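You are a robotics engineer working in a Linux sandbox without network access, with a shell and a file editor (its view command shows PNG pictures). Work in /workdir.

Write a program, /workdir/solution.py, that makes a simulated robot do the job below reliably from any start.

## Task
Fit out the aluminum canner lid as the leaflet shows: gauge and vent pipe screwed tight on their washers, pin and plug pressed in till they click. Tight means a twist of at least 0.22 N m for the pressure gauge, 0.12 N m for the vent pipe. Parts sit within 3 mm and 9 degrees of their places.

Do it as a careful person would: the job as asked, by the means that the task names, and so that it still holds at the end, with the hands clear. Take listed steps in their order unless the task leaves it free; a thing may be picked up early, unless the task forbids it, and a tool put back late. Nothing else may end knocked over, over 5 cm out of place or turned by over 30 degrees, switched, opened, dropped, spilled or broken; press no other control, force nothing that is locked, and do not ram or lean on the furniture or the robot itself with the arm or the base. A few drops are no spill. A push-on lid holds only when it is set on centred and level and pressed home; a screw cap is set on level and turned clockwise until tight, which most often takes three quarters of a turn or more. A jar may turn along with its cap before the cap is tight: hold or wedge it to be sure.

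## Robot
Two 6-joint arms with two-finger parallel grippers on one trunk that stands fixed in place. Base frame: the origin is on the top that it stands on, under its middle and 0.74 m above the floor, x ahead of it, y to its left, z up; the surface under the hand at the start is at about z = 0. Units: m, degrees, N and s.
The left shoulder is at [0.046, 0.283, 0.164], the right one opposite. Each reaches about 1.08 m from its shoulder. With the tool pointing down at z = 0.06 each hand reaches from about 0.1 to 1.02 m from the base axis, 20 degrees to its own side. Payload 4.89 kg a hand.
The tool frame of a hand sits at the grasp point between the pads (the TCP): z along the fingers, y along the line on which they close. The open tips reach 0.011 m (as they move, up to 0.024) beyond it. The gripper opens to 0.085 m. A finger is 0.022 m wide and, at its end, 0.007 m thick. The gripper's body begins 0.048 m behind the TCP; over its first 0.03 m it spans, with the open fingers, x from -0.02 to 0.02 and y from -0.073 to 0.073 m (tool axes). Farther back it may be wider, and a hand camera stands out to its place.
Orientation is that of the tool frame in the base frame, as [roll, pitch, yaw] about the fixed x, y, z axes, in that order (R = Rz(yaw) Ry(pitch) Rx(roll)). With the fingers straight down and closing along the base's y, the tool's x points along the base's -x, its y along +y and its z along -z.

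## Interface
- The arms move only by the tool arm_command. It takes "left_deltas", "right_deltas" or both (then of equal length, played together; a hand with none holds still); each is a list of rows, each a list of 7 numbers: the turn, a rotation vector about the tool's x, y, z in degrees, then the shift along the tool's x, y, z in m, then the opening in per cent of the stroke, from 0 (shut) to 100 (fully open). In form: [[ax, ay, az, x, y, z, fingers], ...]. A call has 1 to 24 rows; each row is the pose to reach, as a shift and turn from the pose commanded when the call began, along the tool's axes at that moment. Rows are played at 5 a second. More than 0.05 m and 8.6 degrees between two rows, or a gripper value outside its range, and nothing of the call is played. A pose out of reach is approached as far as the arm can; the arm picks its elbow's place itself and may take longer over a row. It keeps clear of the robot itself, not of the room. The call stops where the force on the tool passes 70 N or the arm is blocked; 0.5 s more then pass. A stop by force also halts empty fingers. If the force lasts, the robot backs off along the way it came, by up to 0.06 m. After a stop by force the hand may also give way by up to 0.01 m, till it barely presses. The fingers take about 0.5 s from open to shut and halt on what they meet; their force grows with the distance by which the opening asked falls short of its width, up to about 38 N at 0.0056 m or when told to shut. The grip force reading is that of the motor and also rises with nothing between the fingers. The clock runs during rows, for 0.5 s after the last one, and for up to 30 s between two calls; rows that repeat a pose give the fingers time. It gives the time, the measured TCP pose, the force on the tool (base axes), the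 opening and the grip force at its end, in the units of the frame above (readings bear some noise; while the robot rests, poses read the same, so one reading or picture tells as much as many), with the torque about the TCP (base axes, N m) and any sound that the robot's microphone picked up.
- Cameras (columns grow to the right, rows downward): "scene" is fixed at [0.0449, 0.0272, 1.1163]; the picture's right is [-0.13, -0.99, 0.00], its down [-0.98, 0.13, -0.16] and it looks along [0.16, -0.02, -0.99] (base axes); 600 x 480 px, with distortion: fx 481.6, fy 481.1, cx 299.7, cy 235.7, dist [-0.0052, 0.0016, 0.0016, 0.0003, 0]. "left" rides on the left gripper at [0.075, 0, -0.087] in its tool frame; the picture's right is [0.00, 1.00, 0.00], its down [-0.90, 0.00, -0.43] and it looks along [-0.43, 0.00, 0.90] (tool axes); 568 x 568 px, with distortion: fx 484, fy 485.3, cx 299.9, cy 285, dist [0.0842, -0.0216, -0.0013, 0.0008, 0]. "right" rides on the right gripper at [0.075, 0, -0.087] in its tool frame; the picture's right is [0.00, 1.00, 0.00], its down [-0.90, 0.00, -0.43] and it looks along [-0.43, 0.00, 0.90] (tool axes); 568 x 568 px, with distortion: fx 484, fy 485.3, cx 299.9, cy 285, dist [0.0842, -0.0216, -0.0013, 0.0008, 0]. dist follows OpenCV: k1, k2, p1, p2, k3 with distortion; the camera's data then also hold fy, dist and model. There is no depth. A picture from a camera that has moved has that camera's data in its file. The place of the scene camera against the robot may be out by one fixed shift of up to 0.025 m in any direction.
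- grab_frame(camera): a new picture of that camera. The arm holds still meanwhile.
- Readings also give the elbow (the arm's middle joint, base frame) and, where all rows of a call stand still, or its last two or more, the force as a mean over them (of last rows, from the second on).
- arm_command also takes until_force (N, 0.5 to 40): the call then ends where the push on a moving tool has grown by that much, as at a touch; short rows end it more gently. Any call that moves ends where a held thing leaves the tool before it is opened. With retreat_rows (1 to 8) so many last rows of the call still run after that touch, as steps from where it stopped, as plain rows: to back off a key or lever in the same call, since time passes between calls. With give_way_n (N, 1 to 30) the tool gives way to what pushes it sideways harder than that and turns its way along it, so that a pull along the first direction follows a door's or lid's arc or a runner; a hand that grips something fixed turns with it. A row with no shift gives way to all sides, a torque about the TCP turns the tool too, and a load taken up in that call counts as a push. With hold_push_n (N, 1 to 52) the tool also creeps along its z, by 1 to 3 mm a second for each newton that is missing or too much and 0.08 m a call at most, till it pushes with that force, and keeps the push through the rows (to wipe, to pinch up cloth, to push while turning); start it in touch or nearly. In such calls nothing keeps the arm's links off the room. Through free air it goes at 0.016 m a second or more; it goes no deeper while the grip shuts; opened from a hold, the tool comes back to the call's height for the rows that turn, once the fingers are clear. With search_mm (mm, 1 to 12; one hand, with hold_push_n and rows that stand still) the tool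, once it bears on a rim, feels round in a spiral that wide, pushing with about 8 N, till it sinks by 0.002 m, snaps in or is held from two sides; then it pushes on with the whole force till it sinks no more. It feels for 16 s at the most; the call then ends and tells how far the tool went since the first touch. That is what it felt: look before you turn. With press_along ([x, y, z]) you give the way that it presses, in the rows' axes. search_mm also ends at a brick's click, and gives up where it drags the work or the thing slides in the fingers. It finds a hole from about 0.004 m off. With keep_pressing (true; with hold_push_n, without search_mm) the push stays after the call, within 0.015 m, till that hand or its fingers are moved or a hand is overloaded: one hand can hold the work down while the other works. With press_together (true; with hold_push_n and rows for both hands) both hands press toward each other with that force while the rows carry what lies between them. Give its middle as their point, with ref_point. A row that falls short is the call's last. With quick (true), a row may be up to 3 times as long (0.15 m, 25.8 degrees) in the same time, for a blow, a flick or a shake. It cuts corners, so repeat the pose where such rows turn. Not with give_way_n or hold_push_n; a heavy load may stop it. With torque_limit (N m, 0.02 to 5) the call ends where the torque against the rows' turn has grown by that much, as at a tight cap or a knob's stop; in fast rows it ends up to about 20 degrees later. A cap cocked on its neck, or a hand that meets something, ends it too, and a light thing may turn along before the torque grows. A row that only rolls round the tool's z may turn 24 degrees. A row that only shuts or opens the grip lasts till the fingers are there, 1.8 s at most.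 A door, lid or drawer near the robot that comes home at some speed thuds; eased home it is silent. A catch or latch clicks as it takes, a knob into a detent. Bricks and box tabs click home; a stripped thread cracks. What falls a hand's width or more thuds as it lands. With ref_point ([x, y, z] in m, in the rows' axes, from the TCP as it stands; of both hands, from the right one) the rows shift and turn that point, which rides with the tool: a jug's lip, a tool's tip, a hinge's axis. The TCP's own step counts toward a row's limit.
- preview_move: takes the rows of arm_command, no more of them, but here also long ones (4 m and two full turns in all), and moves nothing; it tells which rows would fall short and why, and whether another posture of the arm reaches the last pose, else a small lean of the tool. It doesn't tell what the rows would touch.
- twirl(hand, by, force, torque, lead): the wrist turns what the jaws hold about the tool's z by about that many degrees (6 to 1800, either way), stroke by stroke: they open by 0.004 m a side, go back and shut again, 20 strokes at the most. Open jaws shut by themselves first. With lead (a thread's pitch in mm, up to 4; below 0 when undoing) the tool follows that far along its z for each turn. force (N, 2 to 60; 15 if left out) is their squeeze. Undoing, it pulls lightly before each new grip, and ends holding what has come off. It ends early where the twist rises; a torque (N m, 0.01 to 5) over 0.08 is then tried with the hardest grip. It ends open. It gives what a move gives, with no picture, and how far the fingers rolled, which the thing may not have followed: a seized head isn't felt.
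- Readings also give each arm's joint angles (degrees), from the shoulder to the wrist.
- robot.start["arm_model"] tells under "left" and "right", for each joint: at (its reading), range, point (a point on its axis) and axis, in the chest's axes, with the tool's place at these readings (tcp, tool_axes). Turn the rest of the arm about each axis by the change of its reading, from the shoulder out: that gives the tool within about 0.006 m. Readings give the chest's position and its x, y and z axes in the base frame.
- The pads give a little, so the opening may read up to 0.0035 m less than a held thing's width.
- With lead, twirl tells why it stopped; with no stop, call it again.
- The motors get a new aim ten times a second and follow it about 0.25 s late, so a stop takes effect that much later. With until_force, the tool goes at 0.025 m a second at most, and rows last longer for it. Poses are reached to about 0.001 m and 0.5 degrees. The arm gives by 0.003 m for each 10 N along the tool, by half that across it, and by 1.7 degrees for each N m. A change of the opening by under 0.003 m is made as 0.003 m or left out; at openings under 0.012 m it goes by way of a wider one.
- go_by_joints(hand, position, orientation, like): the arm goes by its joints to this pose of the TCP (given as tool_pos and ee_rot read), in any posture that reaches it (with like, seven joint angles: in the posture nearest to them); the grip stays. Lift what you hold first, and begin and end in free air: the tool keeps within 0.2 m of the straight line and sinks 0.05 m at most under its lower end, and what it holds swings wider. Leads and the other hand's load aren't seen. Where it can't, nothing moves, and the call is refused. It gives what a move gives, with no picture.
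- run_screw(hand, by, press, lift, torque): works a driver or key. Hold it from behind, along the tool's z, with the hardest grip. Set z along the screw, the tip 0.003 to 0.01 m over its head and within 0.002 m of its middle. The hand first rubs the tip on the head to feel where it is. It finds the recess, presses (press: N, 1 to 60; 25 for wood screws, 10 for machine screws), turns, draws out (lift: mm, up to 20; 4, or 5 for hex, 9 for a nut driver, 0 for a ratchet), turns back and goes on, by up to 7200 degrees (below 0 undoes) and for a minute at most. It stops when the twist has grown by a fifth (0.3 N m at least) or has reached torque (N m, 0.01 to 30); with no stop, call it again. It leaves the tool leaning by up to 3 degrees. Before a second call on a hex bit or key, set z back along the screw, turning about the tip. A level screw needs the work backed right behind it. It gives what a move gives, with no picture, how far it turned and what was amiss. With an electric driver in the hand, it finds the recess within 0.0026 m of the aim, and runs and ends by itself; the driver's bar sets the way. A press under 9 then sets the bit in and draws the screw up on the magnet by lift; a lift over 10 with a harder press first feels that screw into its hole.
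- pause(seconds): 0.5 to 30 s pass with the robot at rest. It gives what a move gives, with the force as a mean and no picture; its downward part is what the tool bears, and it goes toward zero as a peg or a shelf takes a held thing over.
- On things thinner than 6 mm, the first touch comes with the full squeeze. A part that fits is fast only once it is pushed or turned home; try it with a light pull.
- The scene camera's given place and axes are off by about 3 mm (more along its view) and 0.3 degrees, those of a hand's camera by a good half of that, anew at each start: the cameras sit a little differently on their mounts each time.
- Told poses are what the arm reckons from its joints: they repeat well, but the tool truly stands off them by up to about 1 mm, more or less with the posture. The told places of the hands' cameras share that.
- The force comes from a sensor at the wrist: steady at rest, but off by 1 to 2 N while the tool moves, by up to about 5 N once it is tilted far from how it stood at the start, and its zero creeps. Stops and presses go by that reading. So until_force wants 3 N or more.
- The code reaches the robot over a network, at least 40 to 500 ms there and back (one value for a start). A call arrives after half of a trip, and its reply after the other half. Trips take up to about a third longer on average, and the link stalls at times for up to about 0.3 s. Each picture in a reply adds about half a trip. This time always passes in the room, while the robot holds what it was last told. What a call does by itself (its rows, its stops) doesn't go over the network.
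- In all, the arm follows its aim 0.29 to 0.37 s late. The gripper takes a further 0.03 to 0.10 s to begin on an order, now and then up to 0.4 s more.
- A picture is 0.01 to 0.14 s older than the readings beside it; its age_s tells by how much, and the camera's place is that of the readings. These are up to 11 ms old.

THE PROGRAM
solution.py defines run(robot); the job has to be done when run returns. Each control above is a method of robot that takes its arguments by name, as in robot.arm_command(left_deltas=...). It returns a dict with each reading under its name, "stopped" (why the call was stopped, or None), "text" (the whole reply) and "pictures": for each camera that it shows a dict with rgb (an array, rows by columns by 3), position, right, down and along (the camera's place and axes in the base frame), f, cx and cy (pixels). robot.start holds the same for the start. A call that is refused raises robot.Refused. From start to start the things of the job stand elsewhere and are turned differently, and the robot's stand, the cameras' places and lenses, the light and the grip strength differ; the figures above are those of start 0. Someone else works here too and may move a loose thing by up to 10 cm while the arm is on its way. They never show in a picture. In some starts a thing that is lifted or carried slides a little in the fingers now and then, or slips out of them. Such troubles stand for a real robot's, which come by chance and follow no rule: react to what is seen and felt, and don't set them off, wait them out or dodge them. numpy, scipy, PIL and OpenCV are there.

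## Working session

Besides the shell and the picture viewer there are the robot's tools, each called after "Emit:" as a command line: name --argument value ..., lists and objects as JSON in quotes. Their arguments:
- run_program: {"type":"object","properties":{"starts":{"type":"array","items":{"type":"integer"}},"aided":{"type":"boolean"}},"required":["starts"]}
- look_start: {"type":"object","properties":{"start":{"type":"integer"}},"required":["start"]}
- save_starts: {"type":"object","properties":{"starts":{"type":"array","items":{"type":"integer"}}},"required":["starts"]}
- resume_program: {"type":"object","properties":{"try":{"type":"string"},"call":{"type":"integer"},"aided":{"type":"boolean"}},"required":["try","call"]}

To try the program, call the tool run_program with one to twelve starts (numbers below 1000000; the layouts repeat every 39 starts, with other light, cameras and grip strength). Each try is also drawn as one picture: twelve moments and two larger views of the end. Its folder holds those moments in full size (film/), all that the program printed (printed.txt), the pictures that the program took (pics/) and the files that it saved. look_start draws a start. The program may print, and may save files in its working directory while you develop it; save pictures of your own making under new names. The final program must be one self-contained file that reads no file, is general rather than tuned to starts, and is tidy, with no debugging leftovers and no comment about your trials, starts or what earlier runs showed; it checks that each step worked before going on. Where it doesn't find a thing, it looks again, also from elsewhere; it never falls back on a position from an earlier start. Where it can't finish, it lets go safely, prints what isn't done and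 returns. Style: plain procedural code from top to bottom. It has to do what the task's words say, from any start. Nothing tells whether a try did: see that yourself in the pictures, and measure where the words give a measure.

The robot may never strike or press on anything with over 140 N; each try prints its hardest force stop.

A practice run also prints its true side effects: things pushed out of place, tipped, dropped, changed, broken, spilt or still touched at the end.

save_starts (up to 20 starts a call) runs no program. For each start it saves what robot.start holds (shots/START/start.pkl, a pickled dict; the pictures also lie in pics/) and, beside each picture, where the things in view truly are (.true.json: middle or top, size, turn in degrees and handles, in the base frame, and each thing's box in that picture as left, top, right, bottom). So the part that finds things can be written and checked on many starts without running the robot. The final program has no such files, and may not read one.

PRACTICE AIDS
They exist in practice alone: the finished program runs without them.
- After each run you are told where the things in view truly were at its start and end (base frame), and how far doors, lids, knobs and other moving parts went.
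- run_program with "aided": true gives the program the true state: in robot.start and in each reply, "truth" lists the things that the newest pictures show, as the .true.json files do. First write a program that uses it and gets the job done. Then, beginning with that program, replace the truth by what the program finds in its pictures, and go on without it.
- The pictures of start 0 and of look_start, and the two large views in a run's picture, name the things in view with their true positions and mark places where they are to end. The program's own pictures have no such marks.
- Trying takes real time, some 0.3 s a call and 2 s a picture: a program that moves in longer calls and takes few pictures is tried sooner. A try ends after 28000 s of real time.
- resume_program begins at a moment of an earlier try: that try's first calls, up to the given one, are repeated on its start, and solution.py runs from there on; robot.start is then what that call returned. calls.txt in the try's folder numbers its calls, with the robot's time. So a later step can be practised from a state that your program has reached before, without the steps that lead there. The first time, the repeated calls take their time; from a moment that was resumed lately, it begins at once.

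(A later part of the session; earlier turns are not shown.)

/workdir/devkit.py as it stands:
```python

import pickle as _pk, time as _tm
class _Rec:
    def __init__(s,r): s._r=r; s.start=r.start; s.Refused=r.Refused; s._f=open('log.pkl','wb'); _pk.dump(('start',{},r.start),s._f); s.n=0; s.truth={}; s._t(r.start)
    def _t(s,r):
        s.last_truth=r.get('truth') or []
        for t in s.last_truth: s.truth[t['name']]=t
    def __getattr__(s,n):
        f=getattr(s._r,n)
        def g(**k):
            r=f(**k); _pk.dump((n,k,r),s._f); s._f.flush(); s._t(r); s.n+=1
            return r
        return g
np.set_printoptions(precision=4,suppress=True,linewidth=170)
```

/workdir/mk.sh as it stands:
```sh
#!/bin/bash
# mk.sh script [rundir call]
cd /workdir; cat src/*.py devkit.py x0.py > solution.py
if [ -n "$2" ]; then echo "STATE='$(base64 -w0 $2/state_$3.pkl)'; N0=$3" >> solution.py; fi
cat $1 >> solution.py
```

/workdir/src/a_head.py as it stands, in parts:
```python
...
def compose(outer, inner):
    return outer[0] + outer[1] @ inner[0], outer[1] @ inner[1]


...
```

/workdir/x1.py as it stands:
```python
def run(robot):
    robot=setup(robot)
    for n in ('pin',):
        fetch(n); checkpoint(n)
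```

```bash
cd /workdir; cat src/h_world.py src/i_look.py
```

```text
# ---------------------------------------------------------------- what stands where

LID_TOP, LID_RADIUS, BLOCK_TOP = 0.030, 0.135, 0.018
PARTS = ("plug", "pin", "blue washer", "red washer", "vent", "gauge", "regulator", "ring 1", "ring 2")
LIKELY = 0.5
# The material that gives a thing away, and the size in mm of the patch that it makes.
TELLTALES = {"pin": ("gold", 14), "plug": ("black", 20), "vent": ("gold", 16), "gauge": ("steel", 42), "ring": ("steel", 36),
             "regulator": ("black", 16), "red washer": ("red", 24), "blue washer": ("blue", 20), "block": ("wood", 80)}


def kind_of(name):
    return name.rstrip(" 12")


def middle(name, pose=None):
    return place(pose or cell["things"][name], middle_of(kind_of(name)))


def solids_of(kind, pose):
    """Boxes and cylinders that fill a thing."""
    if kind == "leaflet":
        return [box(compose(compose(pose, SHEET), (-0.045 * UP, np.eye(3))), 0.335, 0.43, 0.1)]
    solids = []
    for material, points, normals in SHAPES[kind]:
        size, centre = np.ptp(points, axis=0), (points.min(axis=0) + points.max(axis=0)) / 2
        if normals is None:
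            solids.append(box(compose(pose, (centre, np.eye(3))), *size))
        elif abs(size[0] - size[1]) > MM:
            solids.append(cylinder(compose(pose, (centre, turn("x", 90))), size[0] / 2, size[1]))
        elif material != "gap":
            solids.append(cylinder(compose(pose, (centre, np.eye(3))), size[0] / 2, size[2]))
    return solids


def lid_solids():
    if cell["lid"] is None:
        return []
    pose = shifted(cell["lid"], LID_TOP / 2 * UP)
    return [cylinder(pose, LID_RADIUS, LID_TOP), box(pose, 0.336, 0.08, LID_TOP)]


def known_solids(without=()):
    """Everything on the table, but for what a hand holds, and the wall behind it."""
    solids = lid_solids() + [box((np.array([1.32, 0, 0.5]), np.eye(3)), 1.0, 3.0, 1.0)]
    if "leaflet" not in cell["things"]:
        solids.append(box((np.array([0.7, 0, 0.135]), np.eye(3)), 0.36, 0.9, 0.27))
    for name, pose in cell["things"].items():
        if name not in without and name != cell["held"]:
            solids += solids_of(kind_of(name), pose)
    return solids


def load_balls(hand):
    """Balls that fill what a hand holds, in the tool's axes."""
    if cell["held"] is None or cell["holder"] != hand:
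        return None
    balls = []
    for (centre, axes), (radius, half) in solids_of(kind_of(cell["held"]), cell["in hand"]):
        size = min(radius, half)
        steps = np.linspace(-1, 1, 5)[:, None] * (half - size) * axes[:, 2]
        rim = [axes @ direction(angle) * (radius - size) for angle in range(0, 360, 45)]
        balls += [np.r_[centre + step, size] for step in (steps if half > radius else rim)]
    return np.array(balls)


def clutter_height():
    return 0.085 if "leaflet" not in cell["things"] else max([0.05] + [
        place(pose, points_of(kind_of(name)))[:, 2].max() for name, pose in cell["things"].items()
        if name in PARTS and name not in cell["fitted"] and name != cell["held"]])


def support(point):
    """The spot under a point on which a thing would rest: on the lid, a block, a bar or the table."""
    carriers = lid_solids()[:1] + [solids_of(kind_of(name), pose)[0] for name, pose in cell["things"].items()
                                   if kind_of(name) in ("block", "bar")]
    tops = [centre[2] + half[-1] for (centre, axes), half in carriers
            if distance_to(((centre, axes), half), np.r_[point[:2], centre[2]]) < 0]
    return np.r_[point[:2], round(max(tops, default=0.0), 4)]


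def robot_solids():
    """The trunk and the feet of both arms."""
    feet = [cylinder((cell["base"][hand] * [1, 1, 0.7], np.eye(3)), 0.072, 0.23) for hand in HANDS]
    return trunk_solids() + feet


def in_line_of_sight(eye, points, solids):
    """For rows of points, whether no solid lies between them and the eye."""
    rays = eye + np.linspace(0, 1, 40)[:, None, None] * (np.atleast_2d(points) - eye)
    return np.all([distance_to(solid, rays).min(axis=0) > 0.004 for solid in solids], axis=0)


def screens():
    leaflet = solids_of("leaflet", cell["things"]["leaflet"]) if "leaflet" in cell["things"] else []
    return robot_solids() + leaflet


def shown_in(view, points):
    """For rows of points, whether the view has them in plain sight."""
    pixels = project(view, np.atleast_2d(points))
    columns, rows = np.clip(pixels, 0, np.array(view["rgb"].shape[1::-1]) - 1).astype(int).T
    return (hidden_in(view)[rows, columns] == 0) & in_line_of_sight(camera_of(view)[0], points, screens())


def unseen_on(spot):
    """Steel cannot be told from the lid."""
    return ("steel",) if spot[2] > LID_TOP - MM else ()


def blobs(view, material, size, centre, half):
    """Points near centre round which a view shows a patch of a material, about this size."""
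    pitch = size / 10
    values = overhead(view, colour_maps(view)[material], centre, half + size, pitch)
    contrast = cv2.GaussianBlur(values, (0, 0), 4) - cv2.GaussianBlur(values, (0, 0), 10)
    rows, columns = np.nonzero((contrast > 0.3) & (contrast == cv2.dilate(contrast, np.ones((25, 25)))))
    order = np.argsort(-contrast[rows, columns])
    points = centre + (np.stack([columns, rows, 0 * rows], axis=1)[order] - [len(values) // 2] * np.array([1, 1, 0])) * pitch
    return points[shown_in(view, points)][:8] if len(points) else []


def sightings(views, kind, centre=np.array([0.35, 0, 0]), half=0.72, on_lid=False):
    """Likeness and pose wherever the views show something like a thing of this kind, the likeliest first."""
    material, size = TELLTALES[kind]
    rough, reach = [], 0.06 if kind == "ring" else 0.012 + 0.6 * span_of(kind)
    for view in views:
        for point in blobs(view, material, size * MM, np.r_[centre[:2], 0.02], half):
            spot = support(point) * [1, 1, kind != "block"]
            if "washer" in kind and spot[2] == BLOCK_TOP and "bar 1" not in cell["things"]:
                spot[2] += 0.008
            on_handle = any(distance_to(solid, point) < 0 for solid in lid_solids()[1:]) and spot[2] == 0
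            if not on_handle and (not unseen_on(spot) or on_lid and material != "steel"):
                rough += [(*entry, view, unseen_on(spot)) for entry in scan(view, kind, spot, reach, unseen_on(spot))]
    found = []
    for score, pose, view, ignore in sorted(rough, key=lambda entry: -entry[0]):
        if score > 0.25 and len(found) < 8 and sum(norm(middle(kind, pose) - middle(kind, other)) < 0.025 for _, other in found) < 2:
            found.append(refine([view], kind, pose, level_motions(kind, pose), ignore=ignore, fineness=35))
    return sorted(found, key=lambda entry: -entry[0])


def see_leaflet(views):
    """The leaflet's pose, from all views at once, since each shows only a piece of it."""
    rough = [entry for view in views for y in (-0.25, 0, 0.25) for entry in scan(view, "leaflet", np.array([0.6, y, 0]), 0.14)]
    motions = level_motions("leaflet", (None, np.eye(3)))
    fits = [refine(views, "leaflet", pose, motions, fineness=40) for _, pose in sorted(rough, key=lambda entry: -entry[0])[:5]]
    return max(fits, key=lambda entry: entry[0], default=(0, None))


# ---------------------------------------------------------------- looking round

# Survey views for the left hand (mirrored for the right one): the point looked at, heading and lean.
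SURVEYS = ([((0.47, 0.40), 0, -10), ((0.45, 0.02), 0, -10), ((0.17, 0.14), -90, -15), ((0.12, -0.28), -90, 10)],
           [((0.36, 0.52), 60, -15), ((0.62, 0.30), -40, 0), ((0.30, -0.12), -60, -25), ((0.03, -0.2), -120, 10),
            ((0.22, -0.48), -90, 25)])


def viewing_pose(point, distance, yaw, lean):
    """The tool pose that has a point in the middle of the hand camera's picture."""
    axes = tool_axes(yaw, lean)
    return point - axes @ (CAMERA_PLACE + distance * CAMERA_AXES[:, 2]), axes


def survey_views(plan):
    views = []
    for hand in sorted(HANDS, key=lambda hand: np.abs(joints_of(hand) - PARKED).max() < 5):
        cell["opening"][hand] = STROKE
        for (x, y), yaw, lean in plan:
            side = mirror(hand)[1]
            try:
                travel(hand, viewing_pose(np.array([x, y * side, 0]), 0.46, yaw * side, lean))
                views.append(snap(hand))
            except Setback as trouble:
                print("Skipped a view:", trouble)
    return views


def look_at(point, earlier=(), distance=0.2, hands=HANDS, without=()):
    """A close view of a point, from well aside of the earlier ones."""
    poses = [viewing_pose(point, distance, yaw, lean) for lean in (0, -12, 12, -25, 25, 38) for yaw in range(0, 360, 15)]
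    eyes = np.array([place(pose, CAMERA_PLACE) for pose in poses])
    solids, best = known_solids(), (np.inf, None, None)
    costs = np.array([angle_between(pose[1][:, 2], -UP) / 25 for pose in poses])
    blinds = known_solids(without) + robot_solids()
    costs += [4 * (not in_line_of_sight(eye, point + 0.1 * (eye - point), blinds)[0]) for eye in eyes]
    for view in earlier:
        costs += [max(0, 46 - angle_between(eye - point, camera_of(view)[0] - point)) / 8 for eye in eyes]
    for hand in hands:
        joints = inverse(hand, *map(np.array, zip(*poses)))
        free = clearance(hand, joints, STROKE, solids, load_balls(hand)) > 0.008
        total = np.where(free, costs + np.abs(joints - joints_of(hand)).max(axis=1) / 150, np.inf)
        best = min(best, (total.min(), hand, poses[total.argmin()]), key=lambda entry: entry[0])
    if best[1] is None:
        raise Setback("there is no way to look there")
    if load_balls(best[1]) is None:
        cell["opening"][best[1]] = STROKE
    travel(best[1], best[2])
    return snap(best[1])


def set_lid(pose):
    """Notes where the lid is, and with it the parts on it."""
    cell["lid"] = pose
    for name, seat in cell["fitted"].items():
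        cell["things"][name] = compose(pose, seat)


def taken(kind, pose, name):
    """Whether a sighting is of something else that is known."""
    others = [solid for other, where in cell["things"].items() if other != name and other in PARTS and other != cell["held"]
              for solid in solids_of(kind_of(other), where)]
    return any(distance_to(solid, middle(kind, pose)) < 0.003 for solid in others)


def note_parts(views, names, **where):
    """Gives each of these parts the likeliest sighting that no other thing accounts for."""
    found = [(score - 0.15 * bool(unseen_on(support(pose[0]))), kind, pose) for kind in sorted({kind_of(name) for name in names})
             for score, pose in sightings(views, kind, **where)]
    for name in names:
        cell["things"].pop(name, None)
    for score, kind, pose in sorted(found, key=lambda entry: -entry[0]):
        wanted = [name for name in names if kind_of(name) == kind and name not in cell["things"]]
        doubted = any(other == kind and norm(point - middle(kind, pose)) < 0.02 for other, point in cell["false"])
        if wanted and score > 0.45 and not doubted and not taken(kind, pose, wanted[0]):
            cell["things"][wanted[0]] = pose


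def note_furniture(views):
    """Finds the leaflet and the lid."""
    score, pose = see_leaflet(views)
    if score * len(views) > 0.6:
        cell["things"]["leaflet"] = pose
    lids = [see_lid(view, np.array([0.35, 0]), 0.33) for view in views]
    pose, marks = max(lids, key=lambda entry: len(entry[1]), default=(None, {}))
    if pose:
        set_lid(pose)


def note_blocks(views):
    """Finds the blocks and the holes in them, as points on each block with their diameters."""
    found = []
    for score, pose in sightings(views, "block"):
        if score > 0.45 and all(norm(pose[0] - other[0]) > 0.055 for other in found):
            found.append(pose)
    for name in [name for name in cell["things"] if kind_of(name) in ("block", "bar")]:
        del cell["things"][name]
    cell["holes"] = []
    for name, pose in zip(("block 1", "block 2"), found):
        cell["things"][name] = pose
        spots = [(place(invert(pose), point), size) for view in views if shown_in(view, pose[0] + BLOCK_TOP * UP)[0]
                 for point, size in dark_spots(view, pose[0] + BLOCK_TOP * UP, 0.1) if size > 0.008]
        spots = [(point, size) for point, size in spots if abs(point[0]) < 0.075 and abs(point[1]) < 0.02]
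        while spots:
            same = [spot for spot in spots if norm(spot[0] - spots[0][0]) < 0.008]
            spots = [spot for spot in spots if norm(spot[0] - same[0][0]) >= 0.008]
            cell["holes"].append((name, np.mean([spot[0] for spot in same], axis=0), np.median([spot[1] for spot in same])))


def note_bars():
    """A washer that lies above a block has a bar under it, across the block."""
    for number, washer in (("1", "blue washer"), ("2", "red washer")):
        pose = cell["things"].get(washer)
        for name, block in list(cell["things"].items()):
            if pose and kind_of(name) == "block" and washer not in cell["fitted"]:
                along, across, _ = place(invert(block), pose[0])
                if abs(along) < 0.085 and abs(across) < 0.03:
                    cell["things"]["bar " + number] = place(block, [along, 0, BLOCK_TOP]), block[1]


def take_stock(views):
    """Finds everything that is not yet on the lid."""
    note_blocks(views)
    note_parts(views, [name for name in PARTS if name not in cell["fitted"]], on_lid=True)
    note_bars()


def inspect(name, point):
    """Looks at a point from two sides; the likeness and pose of the part there."""
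    kind, spot = kind_of(name), support(point)
    ignore, views = unseen_on(spot), [look_at(point, without=[name])]
    rough = scan(views[0], kind, spot, 0.025, ignore)
    if max([score for score, _ in rough], default=0) < 0.3:
        return 0.0, None
    views.append(look_at(point, views, without=[name]))
    missing = [other for other in PARTS if other not in cell["things"]]
    if missing:
        note_parts(views, missing, centre=point, half=0.1)
    score, pose = max((refine(views, kind, pose, level_motions(kind, pose), ignore=ignore) for _, pose in rough), key=lambda entry: entry[0])
    axes = pose[1].T if kind == "gauge" else np.array([np.cross(UP, pose[1][:, 2]), UP])
    tipping = np.vstack([np.eye(6)[:3], np.c_[0 * axes, axes * 0.1 / span_of(kind)]])
    loose_score, loose = refine(views, kind, pose, tipping, 2e-4, ignore)
    print('  inspect', name, round(score,2), round(loose_score,2), middle(name,pose), (middle(name,loose)-middle(name,pose))*1e3, round(angle_between(pose[1][:,2],UP)), round(angle_between(pose[1][:,2],loose[1][:,2]),1))
    return (loose_score, loose) if loose_score > score + 0.05 else (score, pose)


def locate(name):
    """Finds a loose part exactly: where it was last seen, or else after looking all round again."""
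    for attempt in range(5):
        if name in cell["things"]:
            point = middle(name)
            score, pose = inspect(name, point)
            if score > LIKELY:
                cell["things"][name] = pose
                return
            cell["false"] += [(kind_of(name), point)] * (attempt > 0)
        views = survey_views(SURVEYS[0] + SURVEYS[1] * (attempt > 0))
        note_furniture(views)
        take_stock(views)
    raise Setback(f"the {name} is not to be found")
```

```bash
cd /workdir; cat src/j_hands.py; cat off.py; cat tab.txt | head -60
```

```text
# ---------------------------------------------------------------- planning grasps

# Where the pads meet a part: the ends of that line in mm, and the part's width there.
GRIPS = {"pin": ((0, 0, 0), (0, 0, 11), 17), "plug": ((0, 0, 0), (0, 0, 8), 22), "vent": ((0, 0, 0), (0, 0, 11), 20),
         "gauge": ((0, -10, 43), (0, 10, 43), 54), "regulator": ((0, 0, 10), (0, 0, 27), 19.5), "ring": ((0, 0, 1), (0, 0, 9), 40),
         "red washer": ((0, 0, 0), (0, 0, 3), 26), "blue washer": ((0, 0, 0), (0, 0, 3), 20)}
# The diameters in mm of the blocks' holes in which a part stands upright.
SOCKETS = {"pin": (8.8, 12.5), "vent": (10.6, 12.8), "gauge": (10.6, 12.8)}
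PAD_HALF_WIDTH = 0.011
HOVER = 0.06


def backed(pose, distance):
    """A tool pose drawn back along the fingers."""
    return shifted(pose, -distance * pose[1][:, 2])


def floor_under(pose, height):
    """A level in the base frame, as an upward direction and a height in a part's own axes."""
    return pose[1][2], height - pose[0][2]


def hold_on(kind, axes, floors):
    """How good the best grip with these tool axes is, and its tool pose on the part; the tips stay above the floors."""
    first, last, width = (np.array(value) * MM for value in GRIPS[kind])
    line = (np.linspace(first, last, 7) - (first + last) / 2) @ axes
    across, depth = (grid.ravel() for grid in np.meshgrid(np.arange(-10, 10.1, 0.5) * MM, np.arange(-4, 16, 0.25) * MM))
    cover = np.minimum(PAD_HALF_WIDTH - np.abs(line[:, :1] - across), depth - line[:, 2:])
    worth = np.clip(cover / (0.1 * width + 0.002) + 0.3, 0, 1.3).mean(axis=0) - np.abs(across) - 0.5 * depth
    tips = (first + last) / 2 + np.outer(across, axes[:, 0]) + np.outer(depth, axes[:, 2])
    for up, lowest in floors:
        worth[tips @ up - PAD_HALF_WIDTH * abs(axes[:, 0] @ up) - (width / 2 + 0.007) * abs(axes[:, 1] @ up) < lowest] = -1
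    best = worth.argmax()
    return worth[best], (tips[best] - tip_reach(width) * axes[:, 2], axes)


def ease_of(hand, tools, opening, spot, without=()):
    """For tool poses over a spot: how freely the hand gets there and away, or -inf where it does not."""
    solids = [(shifted(pose, -0.004 * UP), half) if distance_to((pose, half), spot - MM * UP) < 0 else (pose, half)
              for pose, half in known_solids(without)]
    positions, axes = map(np.array, zip(*tools))
    joints = inverse(hand, positions, axes)
    gaps = clearance(hand, joints, opening, solids)
    for back, up in ((0.012, 0), (0.03, 0), (HOVER, 0), (0, 0.02), (0, HOVER)):
        free = gaps > MM
        if free.any():
            way = inverse(hand, positions[free] - back * axes[free, :, 2] + up * UP, axes[free])
            gaps[free] = np.minimum(gaps[free], clearance(hand, way, opening, solids))
    strain = np.sum(((joints[:, [2, 4, 5]] - [100, 90, 0]) / [110, 120, 400]) ** 2, axis=1)
    return np.where(gaps > MM, 150 * np.minimum(gaps, 0.008) - strain, -np.inf)


def grasps(name, pose, goal, drop=0.0):
    """The ways to take a part so that it can be set down like the goal pose, the best first.

    Each is its worth, the hand, the tool's pose on the part as it lies and as the goal has it, and the opening.
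    Without a goal, the grip must be straight from above.
    """
    kind, width = kind_of(name), GRIPS[kind_of(name)][2] * MM
    gap = 0.4 * MM if "washer" in kind else 1.5 * MM
    spot, holds = support(middle(name, pose)), []
    for pitch in range(-170, 181, 10) if goal else [0]:
        canonical = tool_axes(90, pitch)
        if goal and (goal[1] @ canonical)[2, 2] > -0.3:
            continue
        last_floor = floor_under(goal, support(middle(name, goal))[2] + gap - drop) if goal else (UP, gap)
        for spin in (0, 180) if kind == "gauge" else range(0, 360, 15):
            about = np.zeros(3), turn("z", spin)
            turned = compose(pose, about)
            axes = turned[1] @ canonical
            if abs(axes[2, 1]) < (0.2 if kind == "gauge" else 0.135) and axes[2, 2] < -0.3:
                worth, hold = hold_on(kind, canonical, [floor_under(turned, spot[2] + gap), last_floor])
                holds += [(worth - 0.6 * (1 + axes[2, 2]), compose(about, hold), hold)] * (worth > 0.3)
    found = []
    cell["things"][name], known = pose, cell["things"].get(name)
    for hand, play_each_side in itertools.product(HANDS, (0.006, 0.003) if holds else ()):
        opening = width + 2 * play_each_side
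        ease = ease_of(hand, [compose(pose, hold[1]) for hold in holds], opening, spot)
        found += [(worth + free, hand, now, later, opening) for (worth, now, later), free in zip(holds, ease) if free > -np.inf]
    cell["things"][name] = known
    return sorted(found, key=lambda entry: -entry[0])


def best_setting(name, hand, hold, goals):
    """Of the goal poses for a part, the one that a hand with this hold reaches most freely, and how freely."""
    opening = GRIPS[kind_of(name)][2] * MM + 0.01
    ease = ease_of(hand, [shifted(compose(goal, hold), 0.004 * UP) for goal in goals], opening, support(goals[0][0]), [name])
    return ease.max(), goals[ease.argmax()]


def plan_transfer(name, pose, goals, drop=0.0):
    """A grasp and a goal that go together, or None."""
    best, settings = (-np.inf, None), {}
    for grasp in grasps(name, pose, goals[0], drop):
        key = grasp[1], grasp[3][1].tobytes()
        if key not in settings and len(settings) < 8:
            settings[key] = best_setting(name, grasp[1], grasp[3], goals)
            best = max(best, (grasp[0] + settings[key][0], (grasp, settings[key][1])), key=lambda entry: entry[0])
    return best[1]


def free_spots(name, count=3):
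    """Open places on the table, well within reach."""
    grid = np.array([(x, y, 0.0) for x in np.arange(0.25, 0.62, 0.025) for y in np.arange(-0.5, 0.51, 0.025)])
    solids = known_solids([name]) + robot_solids()
    room = np.min([distance_to(solid, grid + 0.012 * UP) for solid in solids], axis=0)
    aside = np.linalg.norm(grid - middle(name), axis=1)
    worth, spots = np.minimum(room, 0.11) - 0.04 * aside - 0.15 * np.abs(grid[:, 0] - 0.42), []
    for _ in range(count):
        spots.append(grid[worth.argmax()])
        worth[np.linalg.norm(grid - spots[-1], axis=1) < 0.12] = -1
    return spots


def upright_goals(name):
    """Poses in which a part can be left standing: in a block's hole if it needs one, or else on the table."""
    kind, yaws = kind_of(name), range(0, 360, 15)
    if kind not in SOCKETS:
        return [resting(kind, spot, yaw, 0) for spot in free_spots(name) for yaw in yaws]
    holes = [place(cell["things"][block], point) for block, point, size in cell["holes"] if SOCKETS[kind][0] < size / MM < SOCKETS[kind][1]]
    others = [solid for other in PARTS if other != name and other in cell["things"] for solid in solids_of(kind_of(other), cell["things"][other])]
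    holes = [hole for hole in holes if all(distance_to(solid, hole + 0.005 * UP) > 0.015 for solid in others)]
    return [(hole, turn("z", yaw)) for hole in holes for yaw in yaws]


def next_transfer(name):
    """The move that brings a part nearer to standing upright where it can be taken from above."""
    kind, pose = kind_of(name), cell["things"][name]
    goals, drop = upright_goals(name), 0.0055 * (kind in SOCKETS)
    if not goals:
        raise Setback(f"there is no hole to stand the {name} in")
    plan = plan_transfer(name, pose, goals, drop)
    lying = [tilt for tilt in RESTS[kind] if 45 < tilt < 135]
    for spot, tilt, yaw in itertools.product(free_spots(name), lying + [-tilt for tilt in lying], range(0, 360, 45)):
        if plan:
            break
        staged = resting(kind, spot, yaw, tilt)
        plan = plan_transfer(name, pose, [staged])
        plan = plan if plan and plan_transfer(name, staged, goals, drop) else None
    if not plan:
        raise Setback(f"the {name} cannot be reached")
    return plan


# ---------------------------------------------------------------- taking and putting down

def pick(name, grasp):
    """Takes a part, after a last look at it from just above."""
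    _, hand, hold, later, opening = grasp
    kind, pose = kind_of(name), cell["things"][name]
    width = GRIPS[kind][2] * MM
    cell["opening"][hand] = opening
    travel(hand, backed(compose(pose, hold), HOVER))
    score, seen = refine([snap(hand)], kind, pose, level_motions(kind, pose), ignore=unseen_on(support(pose[0])))
    print('  pick', name, hand, round(score,2), (middle(name, seen) - middle(name))*1e3, 'lean', round(angle_between(compose(pose, hold)[1][:,2],-UP)), 'open', opening, 'worth', round(grasp[0],2))
    if score < 0.4 or norm(middle(name, seen) - middle(name)) > 0.005:
        raise Setback(f"the {name} is no longer where it was")
    cell["things"][name], tool = seen, compose(seen, hold)
    glide(hand, backed(tool, 0.03))
    if glide(hand, tool, until_force=6)["stopped"]:
        raise Setback(f"the fingers met something beside the {name}")
    settle(hand, tool)
    reached = grip(hand, width - (0.0015 if "washer" in kind else 0.009))
    rep(hand, '  gripped')
    if not width - 0.005 < reached < width + 0.003:
        raise Setback(f"the fingers missed the {name}")
    cell.update({"held": name, "holder": hand, "in hand": invert(later), "grip width": reached})
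    if glide(hand, shifted(tool, HOVER * UP), 0.01)["stopped"]:
        raise Setback(f"the {name} did not come up")


def check_hold(view):
    """Measures how the part sits in the fingers now, as it may have slid."""
    name, hand = cell["held"], cell["holder"]
    kind, tool = kind_of(name), view["tool"]
    pose = compose(tool, cell["in hand"])
    motions = np.array([np.r_[tool[1][:, 0], 0, 0, 0], np.r_[tool[1][:, 2], 0, 0, 0], np.r_[0, 0, 0, tool[1][:, 1] * 2]])
    ignore = () if kind in ("ring", "gauge") else ("steel",)
    score, seen = refine([view], kind, pose, motions, 1e-3, ignore)
    moved = compose(invert(tool), seen)
    print('  hold', name, round(score,2), (middle(name,moved)-middle(name,cell["in hand"]))*1e3, Rotation.from_matrix(moved[1]@cell["in hand"][1].T).as_rotvec(degrees=True), round(width_of(hand)*1e3,1))
    dbg(view,kind,seen)


def let_go(hand):
    """Opens the fingers and draws the hand back."""
    name, tool = cell["held"], pose_of(hand)
    if name:
        cell["things"][name] = compose(tool, cell["in hand"])
    grip(hand, width_of(hand) + 0.011)
    cell["held"] = None
    glide(hand, backed(cell["aim"][hand], HOVER), 0.01)


def set_down(goal):
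    """Puts the held part on the table, or into a block's hole."""
    name, hand = cell["held"], cell["holder"]
    in_hole = support(goal[0])[2] > 0
    travel(hand, shifted(backed(compose(goal, invert(cell["in hand"])), HOVER), 0.012 * UP))
    view = snap(hand)
    check_hold(view)
    if in_hole:
        spots = [point for point, size in dark_spots(view, goal[0], 0.025) if size > 0.007 and norm(point - goal[0]) < 0.008]
        print('  hole', [(p-goal[0])*1e3 for p in spots])
        if not spots:
            raise Setback("the block's hole is not where it was")
        goal = spots[0], goal[1]
    tool = compose(goal, invert(cell["in hand"]))
    lowest = place(tool, [(x, 0, tip_reach(width_of(hand))) for x in (-PAD_HALF_WIDTH, PAD_HALF_WIDTH)])[:, 2].min()
    tool = shifted(tool, max(0, support(goal[0])[2] + 1.2 * MM - lowest) * UP)
    above = shifted(compose(goal, invert(cell["in hand"])), 0.017 * UP)
    glide(hand, above)
    settle(hand, above)
    glide(hand, tool, 0.002, until_force=4)
    rep(hand, '  set'); print('   short', (pose_of(hand)[0]-tool[0])*1e3)
    let_go(hand)
    cell["things"][name] = goal


def fetch(name):
    """Ends with a part held upright, straight from above; on the way it may be turned and put down again."""
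    for _ in range(5):
        locate(name)
        pose = cell["things"][name]
        straight = grasps(name, pose, None) if pose[1][2, 2] > 0.98 else []
        if straight:
            return pick(name, straight[0])
        grasp, goal = next_transfer(name)
        pick(name, grasp)
        set_down(goal)
    raise Setback(f"the {name} will not stand upright")
import glob,sys,pickle,data,os
def load(*parts):
    G={}
    exec(''.join(open(f).read() for f in sorted(glob.glob('/workdir/src/*.py'))),G)
    G['np'].set_printoptions(precision=2,suppress=True,linewidth=190)
    return G
def views(G,d):
    s,F=data.frames(d); cell=G['cell']; G['read_arms'](s)
    cell['mount']={h:(G['CAMERA_PLACE'].copy(),G['CAMERA_AXES'].copy()) for h in G['HANDS']}
    V=[]
    for f in F:
        cell['now']=f['now']; v=G['make_view'](f['hand'],f['pic']); v['truth']=f['truth']; v['i']=f['i']; v['pic']=f['pic']; v['now']=f['now']; V.append(v)
    return s,V
NAMES={'pin':'lock pin','plug':'safety plug','vent':'vent pipe','gauge':'pressure gauge','regulator':'weight regulator','ring':'weight ring','red washer':'red washer','blue washer':'blue washer'}
def prepare(G,d):
    """views with tint and (right) mount calibrated"""
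    s,V=views(G,d); cell=G['cell']; np=G['np']
    cell['tint']={h:G['table_tint']([v for v in V if v['hand']==h and G['camera_of'](v)[0][2]>0.35]) for h in G['HANDS']}
    T=[t for v in V for t in v['truth'] if t['name']=='aluminum lid'][-1]; lid=G['level_pose'](*T['centre'][:2],T['yaw'])
    for h in G['HANDS']:
        cell['mount'][h],l,e=G['fit_mount'](h,[v for v in V if v['hand']==h],lid)
    cell['lid']=l
    return s,V
def overlay(G,view,kind,pose,size=180):
    np=G['np']; cv2=G['cv2']
    c=G['place'](pose,G['middle_of'](kind)); half=1.6*G['span_of'](kind); pitch=half/(size//2)
    im=G['overhead'](view,view['rgb'],c,half,pitch)[...,::-1].clip(0,255).astype(np.uint8).copy()
    s=G['window'](view,kind,c,half,pitch)
    for (m,a,b),col in zip(G['regions'](s,kind,pose,len(im)),[(0,255,0),(255,0,255)]):
        im[(a>0)&(cv2.erode(a,np.ones((3,3)))==0)&((np.indices(a.shape).sum(0)//3)%2==0)]=col
    return im
== 0 cam [0.0449 0.0272 1.1163] 481.6 (480, 600, 3) L [0.5068, 0.2396, 0.3228] R [0.5344, -0.1695, 0.2701] chest [0.0001, -0.0002, 0.164] 484.0 (568, 568, 3)
    aluminum lid [0.312, -0.088, 0.016] [0.334, 0.27, 0.032] -80.0 0
    blue washer [0.278, -0.335, 0.028] [0.02, 0.019, 0.003] -99.0 0
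    fitting block [0.29, 0.15, 0.009] [0.06, 0.17, 0.018] -90.0 0
    leaflet [0.598, -0.065, 0.133] [0.42, 0.193, 0.265] -91.0 0
    lock pin [0.433, 0.206, 0.009] [0.017, 0.017, 0.025] 133.0 90
    pressure gauge [0.212, 0.384, 0.012] [0.055, 0.023, 0.081] -151.0 90
    red washer [0.33, -0.343, 0.028] [0.026, 0.025, 0.003] -99.0 0
    safety plug [0.246, -0.526, 0.01] [0.022, 0.022, 0.02] 140.0 0
    vent pipe [0.033, 0.17, 0.009] [0.02, 0.017, 0.049] -10.0 90
    washer block [0.278, -0.335, 0.013] [0.06, 0.17, 0.026] -99.0 0
    weight regulator [0.25, -0.435, 0.024] [0.038, 0.038, 0.047] -168.0 0
    weight ring [0.117, 0.142, 0.005] [0.04, 0.04, 0.01] -11.0 0
    weight ring [0.369, 0.325, 0.005] [0.04, 0.04, 0.01] -53.0 0
== 1 cam [ 0.0464 -1.1244  0.9592] 646.3 (480, 600, 3) L [0.5918, 0.3788, 0.3255] R [0.5363, -0.1641, 0.357] chest [-0.0, -0.0001, 0.1639] 484.0 (568, 568, 3)
    aluminum lid [0.347, -0.029, 0.016] [0.334, 0.27, 0.032] 171.0 0
    blue washer [0.301, -0.337, 0.028] [0.02, 0.019, 0.003] -61.0 0
    fitting block [0.34, 0.2, 0.009] [0.06, 0.17, 0.018] -90.0 0
    leaflet [0.68, -0.051, 0.133] [0.42, 0.193, 0.265] -85.0 0
    lock pin [0.463, 0.196, 0.009] [0.017, 0.017, 0.025] -65.0 90
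    pressure gauge [0.284, 0.3, 0.012] [0.055, 0.023, 0.081] -19.0 90
    red washer [0.347, -0.312, 0.028] [0.026, 0.025, 0.003] -61.0 0
    safety plug [0.328, -0.471, 0.01] [0.022, 0.022, 0.02] -159.0 0
    vent pipe [0.51, 0.206, 0.009] [0.02, 0.017, 0.049] -30.0 90
    weight regulator [0.212, -0.232, 0.024] [0.038, 0.038, 0.047] 7.0 0
    weight ring [0.176, 0.26, 0.005] [0.04, 0.04, 0.01] -41.0 0
    weight ring [0.538, 0.336, 0.005] [0.04, 0.04, 0.01] -38.0 0
== 2 cam [0.0469 0.6712 0.9088] 523.4 (480, 600, 3) L [0.4296, 0.5238, 0.2732] R [0.474, 0.023, 0.2604] chest [-0.0001, -0.0001, 0.164] 484.0 (568, 568, 3)
    aluminum lid [0.284, 0.02, 0.016] [0.334, 0.27, 0.032] -91.0 0
    blue washer [0.312, -0.294, 0.028] [0.02, 0.019, 0.003] -86.0 0
    leaflet [0.583, -0.021, 0.133] [0.42, 0.193, 0.265] -93.0 0
    lock pin [0.174, 0.394, 0.009] [0.017, 0.017, 0.025] -103.0 90
    red washer [0.364, -0.291, 0.028] [0.026, 0.025, 0.003] -86.0 0
    safety plug [0.174, -0.185, 0.01] [0.022, 0.022, 0.02] 45.0 0
    washer block [0.312, -0.294, 0.013] [0.06, 0.17, 0.026] -86.0 0
    weight regulator [0.427, -0.19, 0.024] [0.038, 0.038, 0.047] 97.0 0
    weight ring [0.235, 0.339, 0.005] [0.04, 0.04, 0.01] 26.0 0
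    weight ring [0.308, 0.333, 0.005] [0.04, 0.04, 0.01] 167.0 0
== 3 cam [ 0.0595 -0.7525  0.4651] 632.0 (480, 600, 3) L [0.5417, 0.5596, 0.3359] R [0.4733, 0.032, 0.2553] chest [-0.0001, 0.0, 0.1639] 484.0 (568, 568, 3)
    aluminum lid [0.246, 0.035, 0.016] [0.334, 0.27, 0.032] 173.0 0
    blue washer [0.21, -0.233, 0.028] [0.02, 0.019, 0.003] -80.0 0
    fitting block [0.29, 0.25, 0.009] [0.06, 0.17, 0.018] -90.0 0
    leaflet [0.611, 0.078, 0.133] [0.42, 0.193, 0.265] -84.0 0
    lock pin [0.243, 0.311, 0.009] [0.017, 0.017, 0.025] -136.0 90
    pressure gauge [0.354, 0.306, 0.012] [0.055, 0.023, 0.081] 108.0 90
    red washer [0.261, -0.223, 0.028] [0.026, 0.025, 0.003] -80.0 0
    safety plug [0.379, -0.264, 0.01] [0.022, 0.022, 0.02] 103.0 0
    vent pipe [0.435, 0.414, 0.009] [0.02, 0.017, 0.049] 114.0 90
    washer block [0.21, -0.233, 0.013] [0.06, 0.17, 0.026] -80.0 0
    weight regulator [0.419, -0.162, 0.024] [0.038, 0.038, 0.047] -17.0 0
    weight ring [0.241, 0.37, 0.005] [0.04, 0.04, 0.01] -79.0 0
    weight ring [0.452, 0.252, 0.005] [0.04, 0.04, 0.01] 1.0 0
== 4 cam [ 0.1535 -0.6623  0.6984] 646.3 (480, 600, 3) L [0.4432, 0.5774, 0.2619] R [0.5608, -0.0238, 0.338] chest [-0.0001, -0.0001, 0.1641] 484.0 (568, 568, 3)
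    aluminum lid [0.324, 0.029, 0.016] [0.334, 0.27, 0.032] 83.0 0
    blue washer [0.363, -0.23, 0.028] [0.02, 0.019, 0.003] -94.0 0
    fitting block [0.34, 0.3, 0.009] [0.06, 0.17, 0.018] -90.0 0
    leaflet [0.685, 0.102, 0.133] [0.42, 0.193, 0.265] -86.0 0
    lock pin [0.143, 0.251, 0.009] [0.017, 0.017, 0.025] 69.0 90
    pressure gauge [0.497, 0.287, 0.012] [0.055, 0.023, 0.081] 128.0 90
    red washer [0.415, -0.234, 0.028] [0.026, 0.025, 0.003] -94.0 0
```

```bash
cd /workdir; python - <<'E'
import re
s=open('src/j_hands.py').read()
s=s.replace("""                holds += [(worth - 0.6 * (1 + axes[2, 2]), compose(about, hold), hold)] * (worth > 0.3)
""","""                if worth > 0.3:
                    holds.append((worth - 0.6 * (1 + axes[2, 2]), compose(about, hold), hold))
""")
open('src/j_hands.py','w').write(s)
E
./mk.sh x1.py runs/014_start1 61; ls runs; ls runs/014_start1; ls v | head -50
```

```text
002_start1
004_start0
005_start4
006_start1
007_start29
008_start29
009_start14
009_start17
010_start14
010_start16
010_start17
010_start2
010_start23
010_start28
010_start30
010_start34
010_start35
010_start38
010_start4
010_start5
011_start1
012_start1
013_start1
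014_start1
calls.txt
film
film.png
log.pkl
pics
printed.txt
solution.py
state_61.pkl
a.png
b.png
c.png
o0.txt
o1.txt
sc0.png
sc1.png
sc2.png
sc3.png
```

View /workdir/start0/pics/000_scene.png

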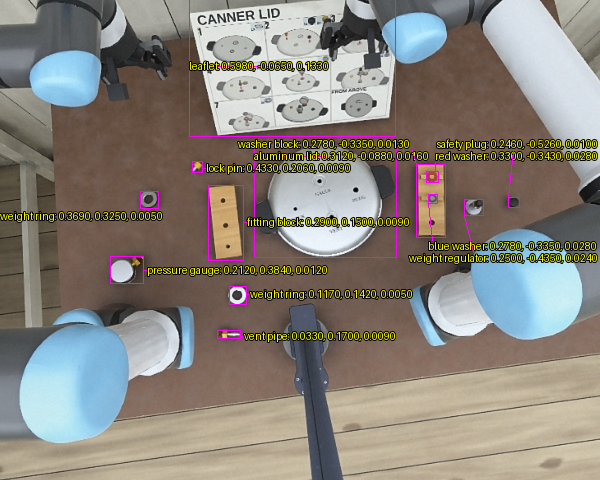

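Emit:
resume_program --try "runs/014_start1" --call 61 --aided true

```text
start 1: the program crashed; ended at 635 s after 188 calls; force stops 0; side effects: none; picture: runs/015_start1/film.png
truly, at the start (base frame, m): aluminum lid middle [0.347, -0.029, 0.016], turned 171.0 degrees; red washer middle [0.347, -0.312, 0.028], turned -61.0 degrees; blue washer middle [0.301, -0.337, 0.028], turned -61.0 degrees; weight regulator middle [0.212, -0.232, 0.024], turned 7.0 degrees; weight ring middle [0.176, 0.26, 0.005], turned -41.0 degrees; weight ring middle [0.538, 0.336, 0.005], turned -38.0 degrees; pressure gauge middle [0.284, 0.3, 0.012], turned -19.0 degrees; vent pipe middle [0.51, 0.206, 0.009], turned -30.0 degrees; lock pin middle [0.463, 0.196, 0.009], turned -65.0 degrees; safety plug middle [0.328, -0.471, 0.01], turned -159.0 degrees; leaflet middle [0.68, -0.051, 0.133], turned -85.0 degrees; fitting block middle [0.34, 0.2, 0.009], turned -90.0 degrees
truly, at the end (base frame, m): aluminum lid middle [0.347, -0.029, 0.016], turned 171.0 degrees; red washer middle [0.347, -0.312, 0.028], turned -61.0 degrees; blue washer middle [0.301, -0.337, 0.028], turned -61.0 degrees; weight regulator middle [0.212, -0.232, 0.024], turned 7.0 degrees; weight ring middle [0.538, 0.336, 0.005], turned -38.0 degrees; pressure gauge middle [0.284, 0.3, 0.012], turned -19.0 degrees; vent pipe middle [0.51, 0.206, 0.009], turned -30.0 degrees; lock pin middle [0.425, 0.387, 0.008], turned -180.0 degrees; safety plug middle [0.328, -0.471, 0.01], turned -159.0 degrees; fitting block middle [0.336, 0.2, 0.009], turned -89.0 degrees
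pose now lies on the row's line, as far along as the tool got {}
   short [ 0.234 -0.11   1.062]
  inspect pin 0.87 0.88 [0.191 0.339 0.009] [-0.044  0.008  0.033] 90 2.9
  pick pin right 0.85 [0.212 0.284 0.   ] lean 20 open 0.029 worth 1.43
  gripped | # 104 t 413.2 pos [204.2 349.2  28.7] F [-1.2, 0.4, -0.1] T [-0.04, -0.15, 0.04] w 16.8 None {}
  hold pin 0.18 [-1.936  0.     1.794] [-0.     5.244  0.   ] 16.8
  hole [array([ 0.278, -0.124,  0.   ])]
  set | # 114 t 435.2 pos [295.6 193.6  39.3] F [-3.0, 0.6, 4.0] T [-0.01, -0.33, 0.01] w 16.8 stopped in row 6 (right hand): the force on the tool changed by as much as was asked; the commanded pose now lies on the row's line, as far along as the tool got {}
   short [-0.511  0.74   1.462]
  inspect pin 0.88 0.89 [0.208 0.165 0.009] [ 0.054  0.002 -0.438] 90 0.7
  pick pin right 0.85 [-0.43   0.076  0.   ] lean 20 open 0.029 worth 1.63
  gripped | # 152 t 548.2 pos [207.2 180.2  28.1] F [-1.6, 0.6, -0.5] T [-0.08, -0.2, 0.09] w 16.8 None {}
  hold pin 0.19 [-1.936 -0.     2.053] [-0.     6.377  0.   ] 16.8
  hole [array([ 0.306, -0.358,  0.   ])]
  set | # 161 t 566.2 pos [295.6 192.8  38.7] F [-1.2, 0.6, 0.4] T [0.03, -0.11, 0.0] w 16.8 stopped in row 6 (right hand): the force on the tool changed by as much as was asked; the commanded pose now lies on the row's line, as far along as the tool got {}
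   short [ 0.246 -0.235  0.862]
  inspect pin 0.51 0.56 [0.276 0.2   0.03 ] [ 0.264  0.07  -1.841] 180 0.0
  pick pin left 0.51 [ 0.58  -1.483  0.   ] lean 20 open 0.029 worth 1.12
  gripped | # 177 t 613.6 pos [276.7 186.5  46.6] F [-1.0, -0.9, 0.2] T [0.04, -0.06, 0.0] w 16.8 None {}
  hold pin 0.48 [-1.454  0.     1.748] [-0.     3.501 -0.   ] 16.8
  set | # 186 t 631.2 pos [425.2 415.8  21.9] F [1.3, 0.4, -0.6] T [-0.07, 0.02, -0.26] w 16.8 stopped in row 9 (left hand): the force on the tool changed by as much as was asked; the commanded pose now lies on the row's line, as far along as the tool got {}
   short [ 0.2   -0.04   1.726]
Traceback (most recent call last):
  File "solution.py", line 1334, in run
    fetch(n); checkpoint(n)
    ~~~~~^^^
  File "solution.py", line 1282, in fetch
    raise Setback(f"the {name} will not stand upright")
<run_path>.Setback: the pin will not stand upright
```

```bash
cd /workdir; cat runs/015_start1/printed.txt | cut -c1-250; ls runs/015_start1 runs/015_start1/pics; sed -n 60,100p runs/015_start1/calls.txt | cut -c1-200
```

```text
  inspect pin 0.87 0.88 [0.463 0.196 0.008] [ 0.103 -0.058 -0.66 ] 90 2.5
  pick pin left 0.85 [-0.037  0.313  0.   ] lean 20 open 0.029 worth 1.62
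  gripped | # 12 t 176.9 pos [457.2 210.4  28.7] F [0.5, 0.4, -1.0] T [-0.1, 0.0, -0.08] w 16.8 None {}
  hold pin 0.27 [-1.484  0.     3.477] [ 0.     5.959 -0.   ] 16.8
  hole [array([ 0.21 , -0.191,  0.   ])]
  set | # 21 t 193.1 pos [296.7 190.3  38.1] F [2.1, -1.1, 3.4] T [-0.22, -0.15, 0.18] w 16.8 None {}
   short [-0.313  0.063  0.262]
  inspect pin 0.9 0.9 [0.132 0.158 0.009] [-0.004  0.002 -0.43 ] 90 0.2
  pick pin right 0.85 [ 0.058 -0.388  0.   ] lean 20 open 0.029 worth 1.73
  gripped | # 54 t 277.9 pos [140.2 145.8  28.1] F [0.0, 0.7, 1.5] T [-0.12, -0.07, 0.04] w 16.8 None {}
  hold pin 0.2 [-1.535  0.     2.058] [-0.     5.119  0.   ] 16.8
  hole [array([0.334, 0.159, 0.   ])]
  set | # 63 t 296.3 pos [298.7 195.1  38.9] F [-1.1, -0.2, 1.0] T [0.05, -0.1, -0.06] w 16.8 stopped in row 6 (right hand): the force on the tool changed by as much as was asked; the commanded pose now lies on the row's line, as far along as the too
   short [ 0.234 -0.11   1.062]
  inspect pin 0.87 0.88 [0.191 0.339 0.009] [-0.044  0.008  0.033] 90 2.9
  pick pin right 0.85 [0.212 0.284 0.   ] lean 20 open 0.029 worth 1.43
  gripped | # 104 t 413.2 pos [204.2 349.2  28.7] F [-1.2, 0.4, -0.1] T [-0.04, -0.15, 0.04] w 16.8 None {}
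  hold pin 0.18 [-1.936  0.     1.794] [-0.     5.244  0.   ] 16.8
  hole [array([ 0.278, -0.124,  0.   ])]
  set | # 114 t 435.2 pos [295.6 193.6  39.3] F [-3.0, 0.6, 4.0] T [-0.01, -0.33, 0.01] w 16.8 stopped in row 6 (right hand): the force on the tool changed by as much as was asked; the commanded pose now lies on the row's line, as far along as the to
   short [-0.511  0.74   1.462]
  inspect pin 0.88 0.89 [0.208 0.165 0.009] [ 0.054  0.002 -0.438] 90 0.7
  pick pin right 0.85 [-0.43   0.076  0.   ] lean 20 open 0.029 worth 1.63
  gripped | # 152 t 548.2 pos [207.2 180.2  28.1] F [-1.6, 0.6, -0.5] T [-0.08, -0.2, 0.09] w 16.8 None {}
  hold pin 0.19 [-1.936 -0.     2.053] [-0.     6.377  0.   ] 16.8
  hole [array([ 0.306, -0.358,  0.   ])]
  set | # 161 t 566.2 pos [295.6 192.8  38.7] F [-1.2, 0.6, 0.4] T [0.03, -0.11, 0.0] w 16.8 stopped in row 6 (right hand): the force on the tool changed by as much as was asked; the commanded pose now lies on the row's line, as far along as the tool
   short [ 0.246 -0.235  0.862]
  inspect pin 0.51 0.56 [0.276 0.2   0.03 ] [ 0.264  0.07  -1.841] 180 0.0
  pick pin left 0.51 [ 0.58  -1.483  0.   ] lean 20 open 0.029 worth 1.12
  gripped | # 177 t 613.6 pos [276.7 186.5  46.6] F [-1.0, -0.9, 0.2] T [0.04, -0.06, 0.0] w 16.8 None {}
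  hold pin 0.48 [-1.454  0.     1.748] [-0.     3.501 -0.   ] 16.8
  set | # 186 t 631.2 pos [425.2 415.8  21.9] F [1.3, 0.4, -0.6] T [-0.07, 0.02, -0.26] w 16.8 stopped in row 9 (left hand): the force on the tool changed by as much as was asked; the commanded pose now lies on the row's line, as far along as the too
   short [ 0.2   -0.04   1.726]
Traceback (most recent call last):
  File "solution.py", line 1334, in run
    fetch(n); checkpoint(n)
    ~~~~~^^^
  File "solution.py", line 1282, in fetch
    raise Setback(f"the {name} will not stand upright")
<run_path>.Setback: the pin will not stand upright
runs/015_start1:
calls.txt
d016_pin.png
d058_pin.png
d109_pin.png
d156_pin.png
d181_pin.png
film
film.png
log.pkl
pics
printed.txt
solution.py

runs/015_start1/pics:
085_left.json
085_left.png
087_left.json
087_left.png
090_left.json
090_left.png
101_left.json
101_left.png
112_left.json
112_left.png
114_left.json
114_left.png
116_left.json
116_left.png
119_left.json
119_left.png
121_left.json
121_left.png
128_right.json
128_right.png
131_right.json
131_right.png
133_right.json
133_right.png
135_right.json
135_right.png
138_right.json
138_right.png
140_right.json
140_right.png
142_right.json
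142_right.png
150_right.json
150_right.png
160_right.json
160_right.png
163_right.json
163_right.png
165_right.json
165_right.png
167_right.json
167_right.png
169_right.json
169_right.png
176_left.json
176_left.png
179_left.json
179_left.png
181_left.json
181_left.png
183_left.json
183_left.png
186_left.json
186_left.png
189_left.json
189_left.png
196_right.json
196_right.png
208_right.json
208_right.png
217_right.json
217_right.png
220_right.json
220_right.png
222_right.json
222_right.png
224_right.json
224_right.png
226_right.json
226_right.png
233_left.json
233_left.png
235_left.json
235_left.png
237_left.json
237_left.png
239_left.json
239_left.png
242_left.json
242_left.png
244_left.json
244_left.png
251_right.json
251_right.png
259_right.json
259_right.png
269_right.json
269_right.png
271_right.json
271_right.png
278_left.json
278_left.png
286_left.json
286_left.png
60 149.9 s grab_frame
61 156.4 s arm_command
62 159.4 s arm_command
63 159.6 s grab_frame
64 165.2 s arm_command
65 165.5 s grab_frame
66 169.0 s arm_command
67 169.2 s grab_frame
68 170.6 s arm_command
69 172.6 s arm_command
70 173.6 s arm_command
71 174.6 s arm_command
72 175.5 s arm_command
73 176.9 s arm_command
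74 178.9 s arm_command
75 184.8 s arm_command
76 186.2 s arm_command
77 186.4 s grab_frame
78 188.1 s arm_command
79 189.1 s arm_command
80 190.1 s arm_command
81 191.1 s arm_command
82 193.1 s arm_command
83 194.5 s arm_command
84 196.6 s arm_command
85 200.9 s arm_command
86 201.1 s grab_frame
87 204.5 s arm_command
88 204.7 s grab_frame
89 208.3 s arm_command
90 208.5 s grab_frame
91 212.6 s arm_command
92 212.8 s grab_frame
93 215.9 s arm_command
94 216.1 s grab_frame
95 222.3 s arm_command
96 227.9 s arm_command
97 229.9 s arm_command
98 235.5 s arm_command
99 237.6 s arm_command
100 237.7 s grab_frame
```

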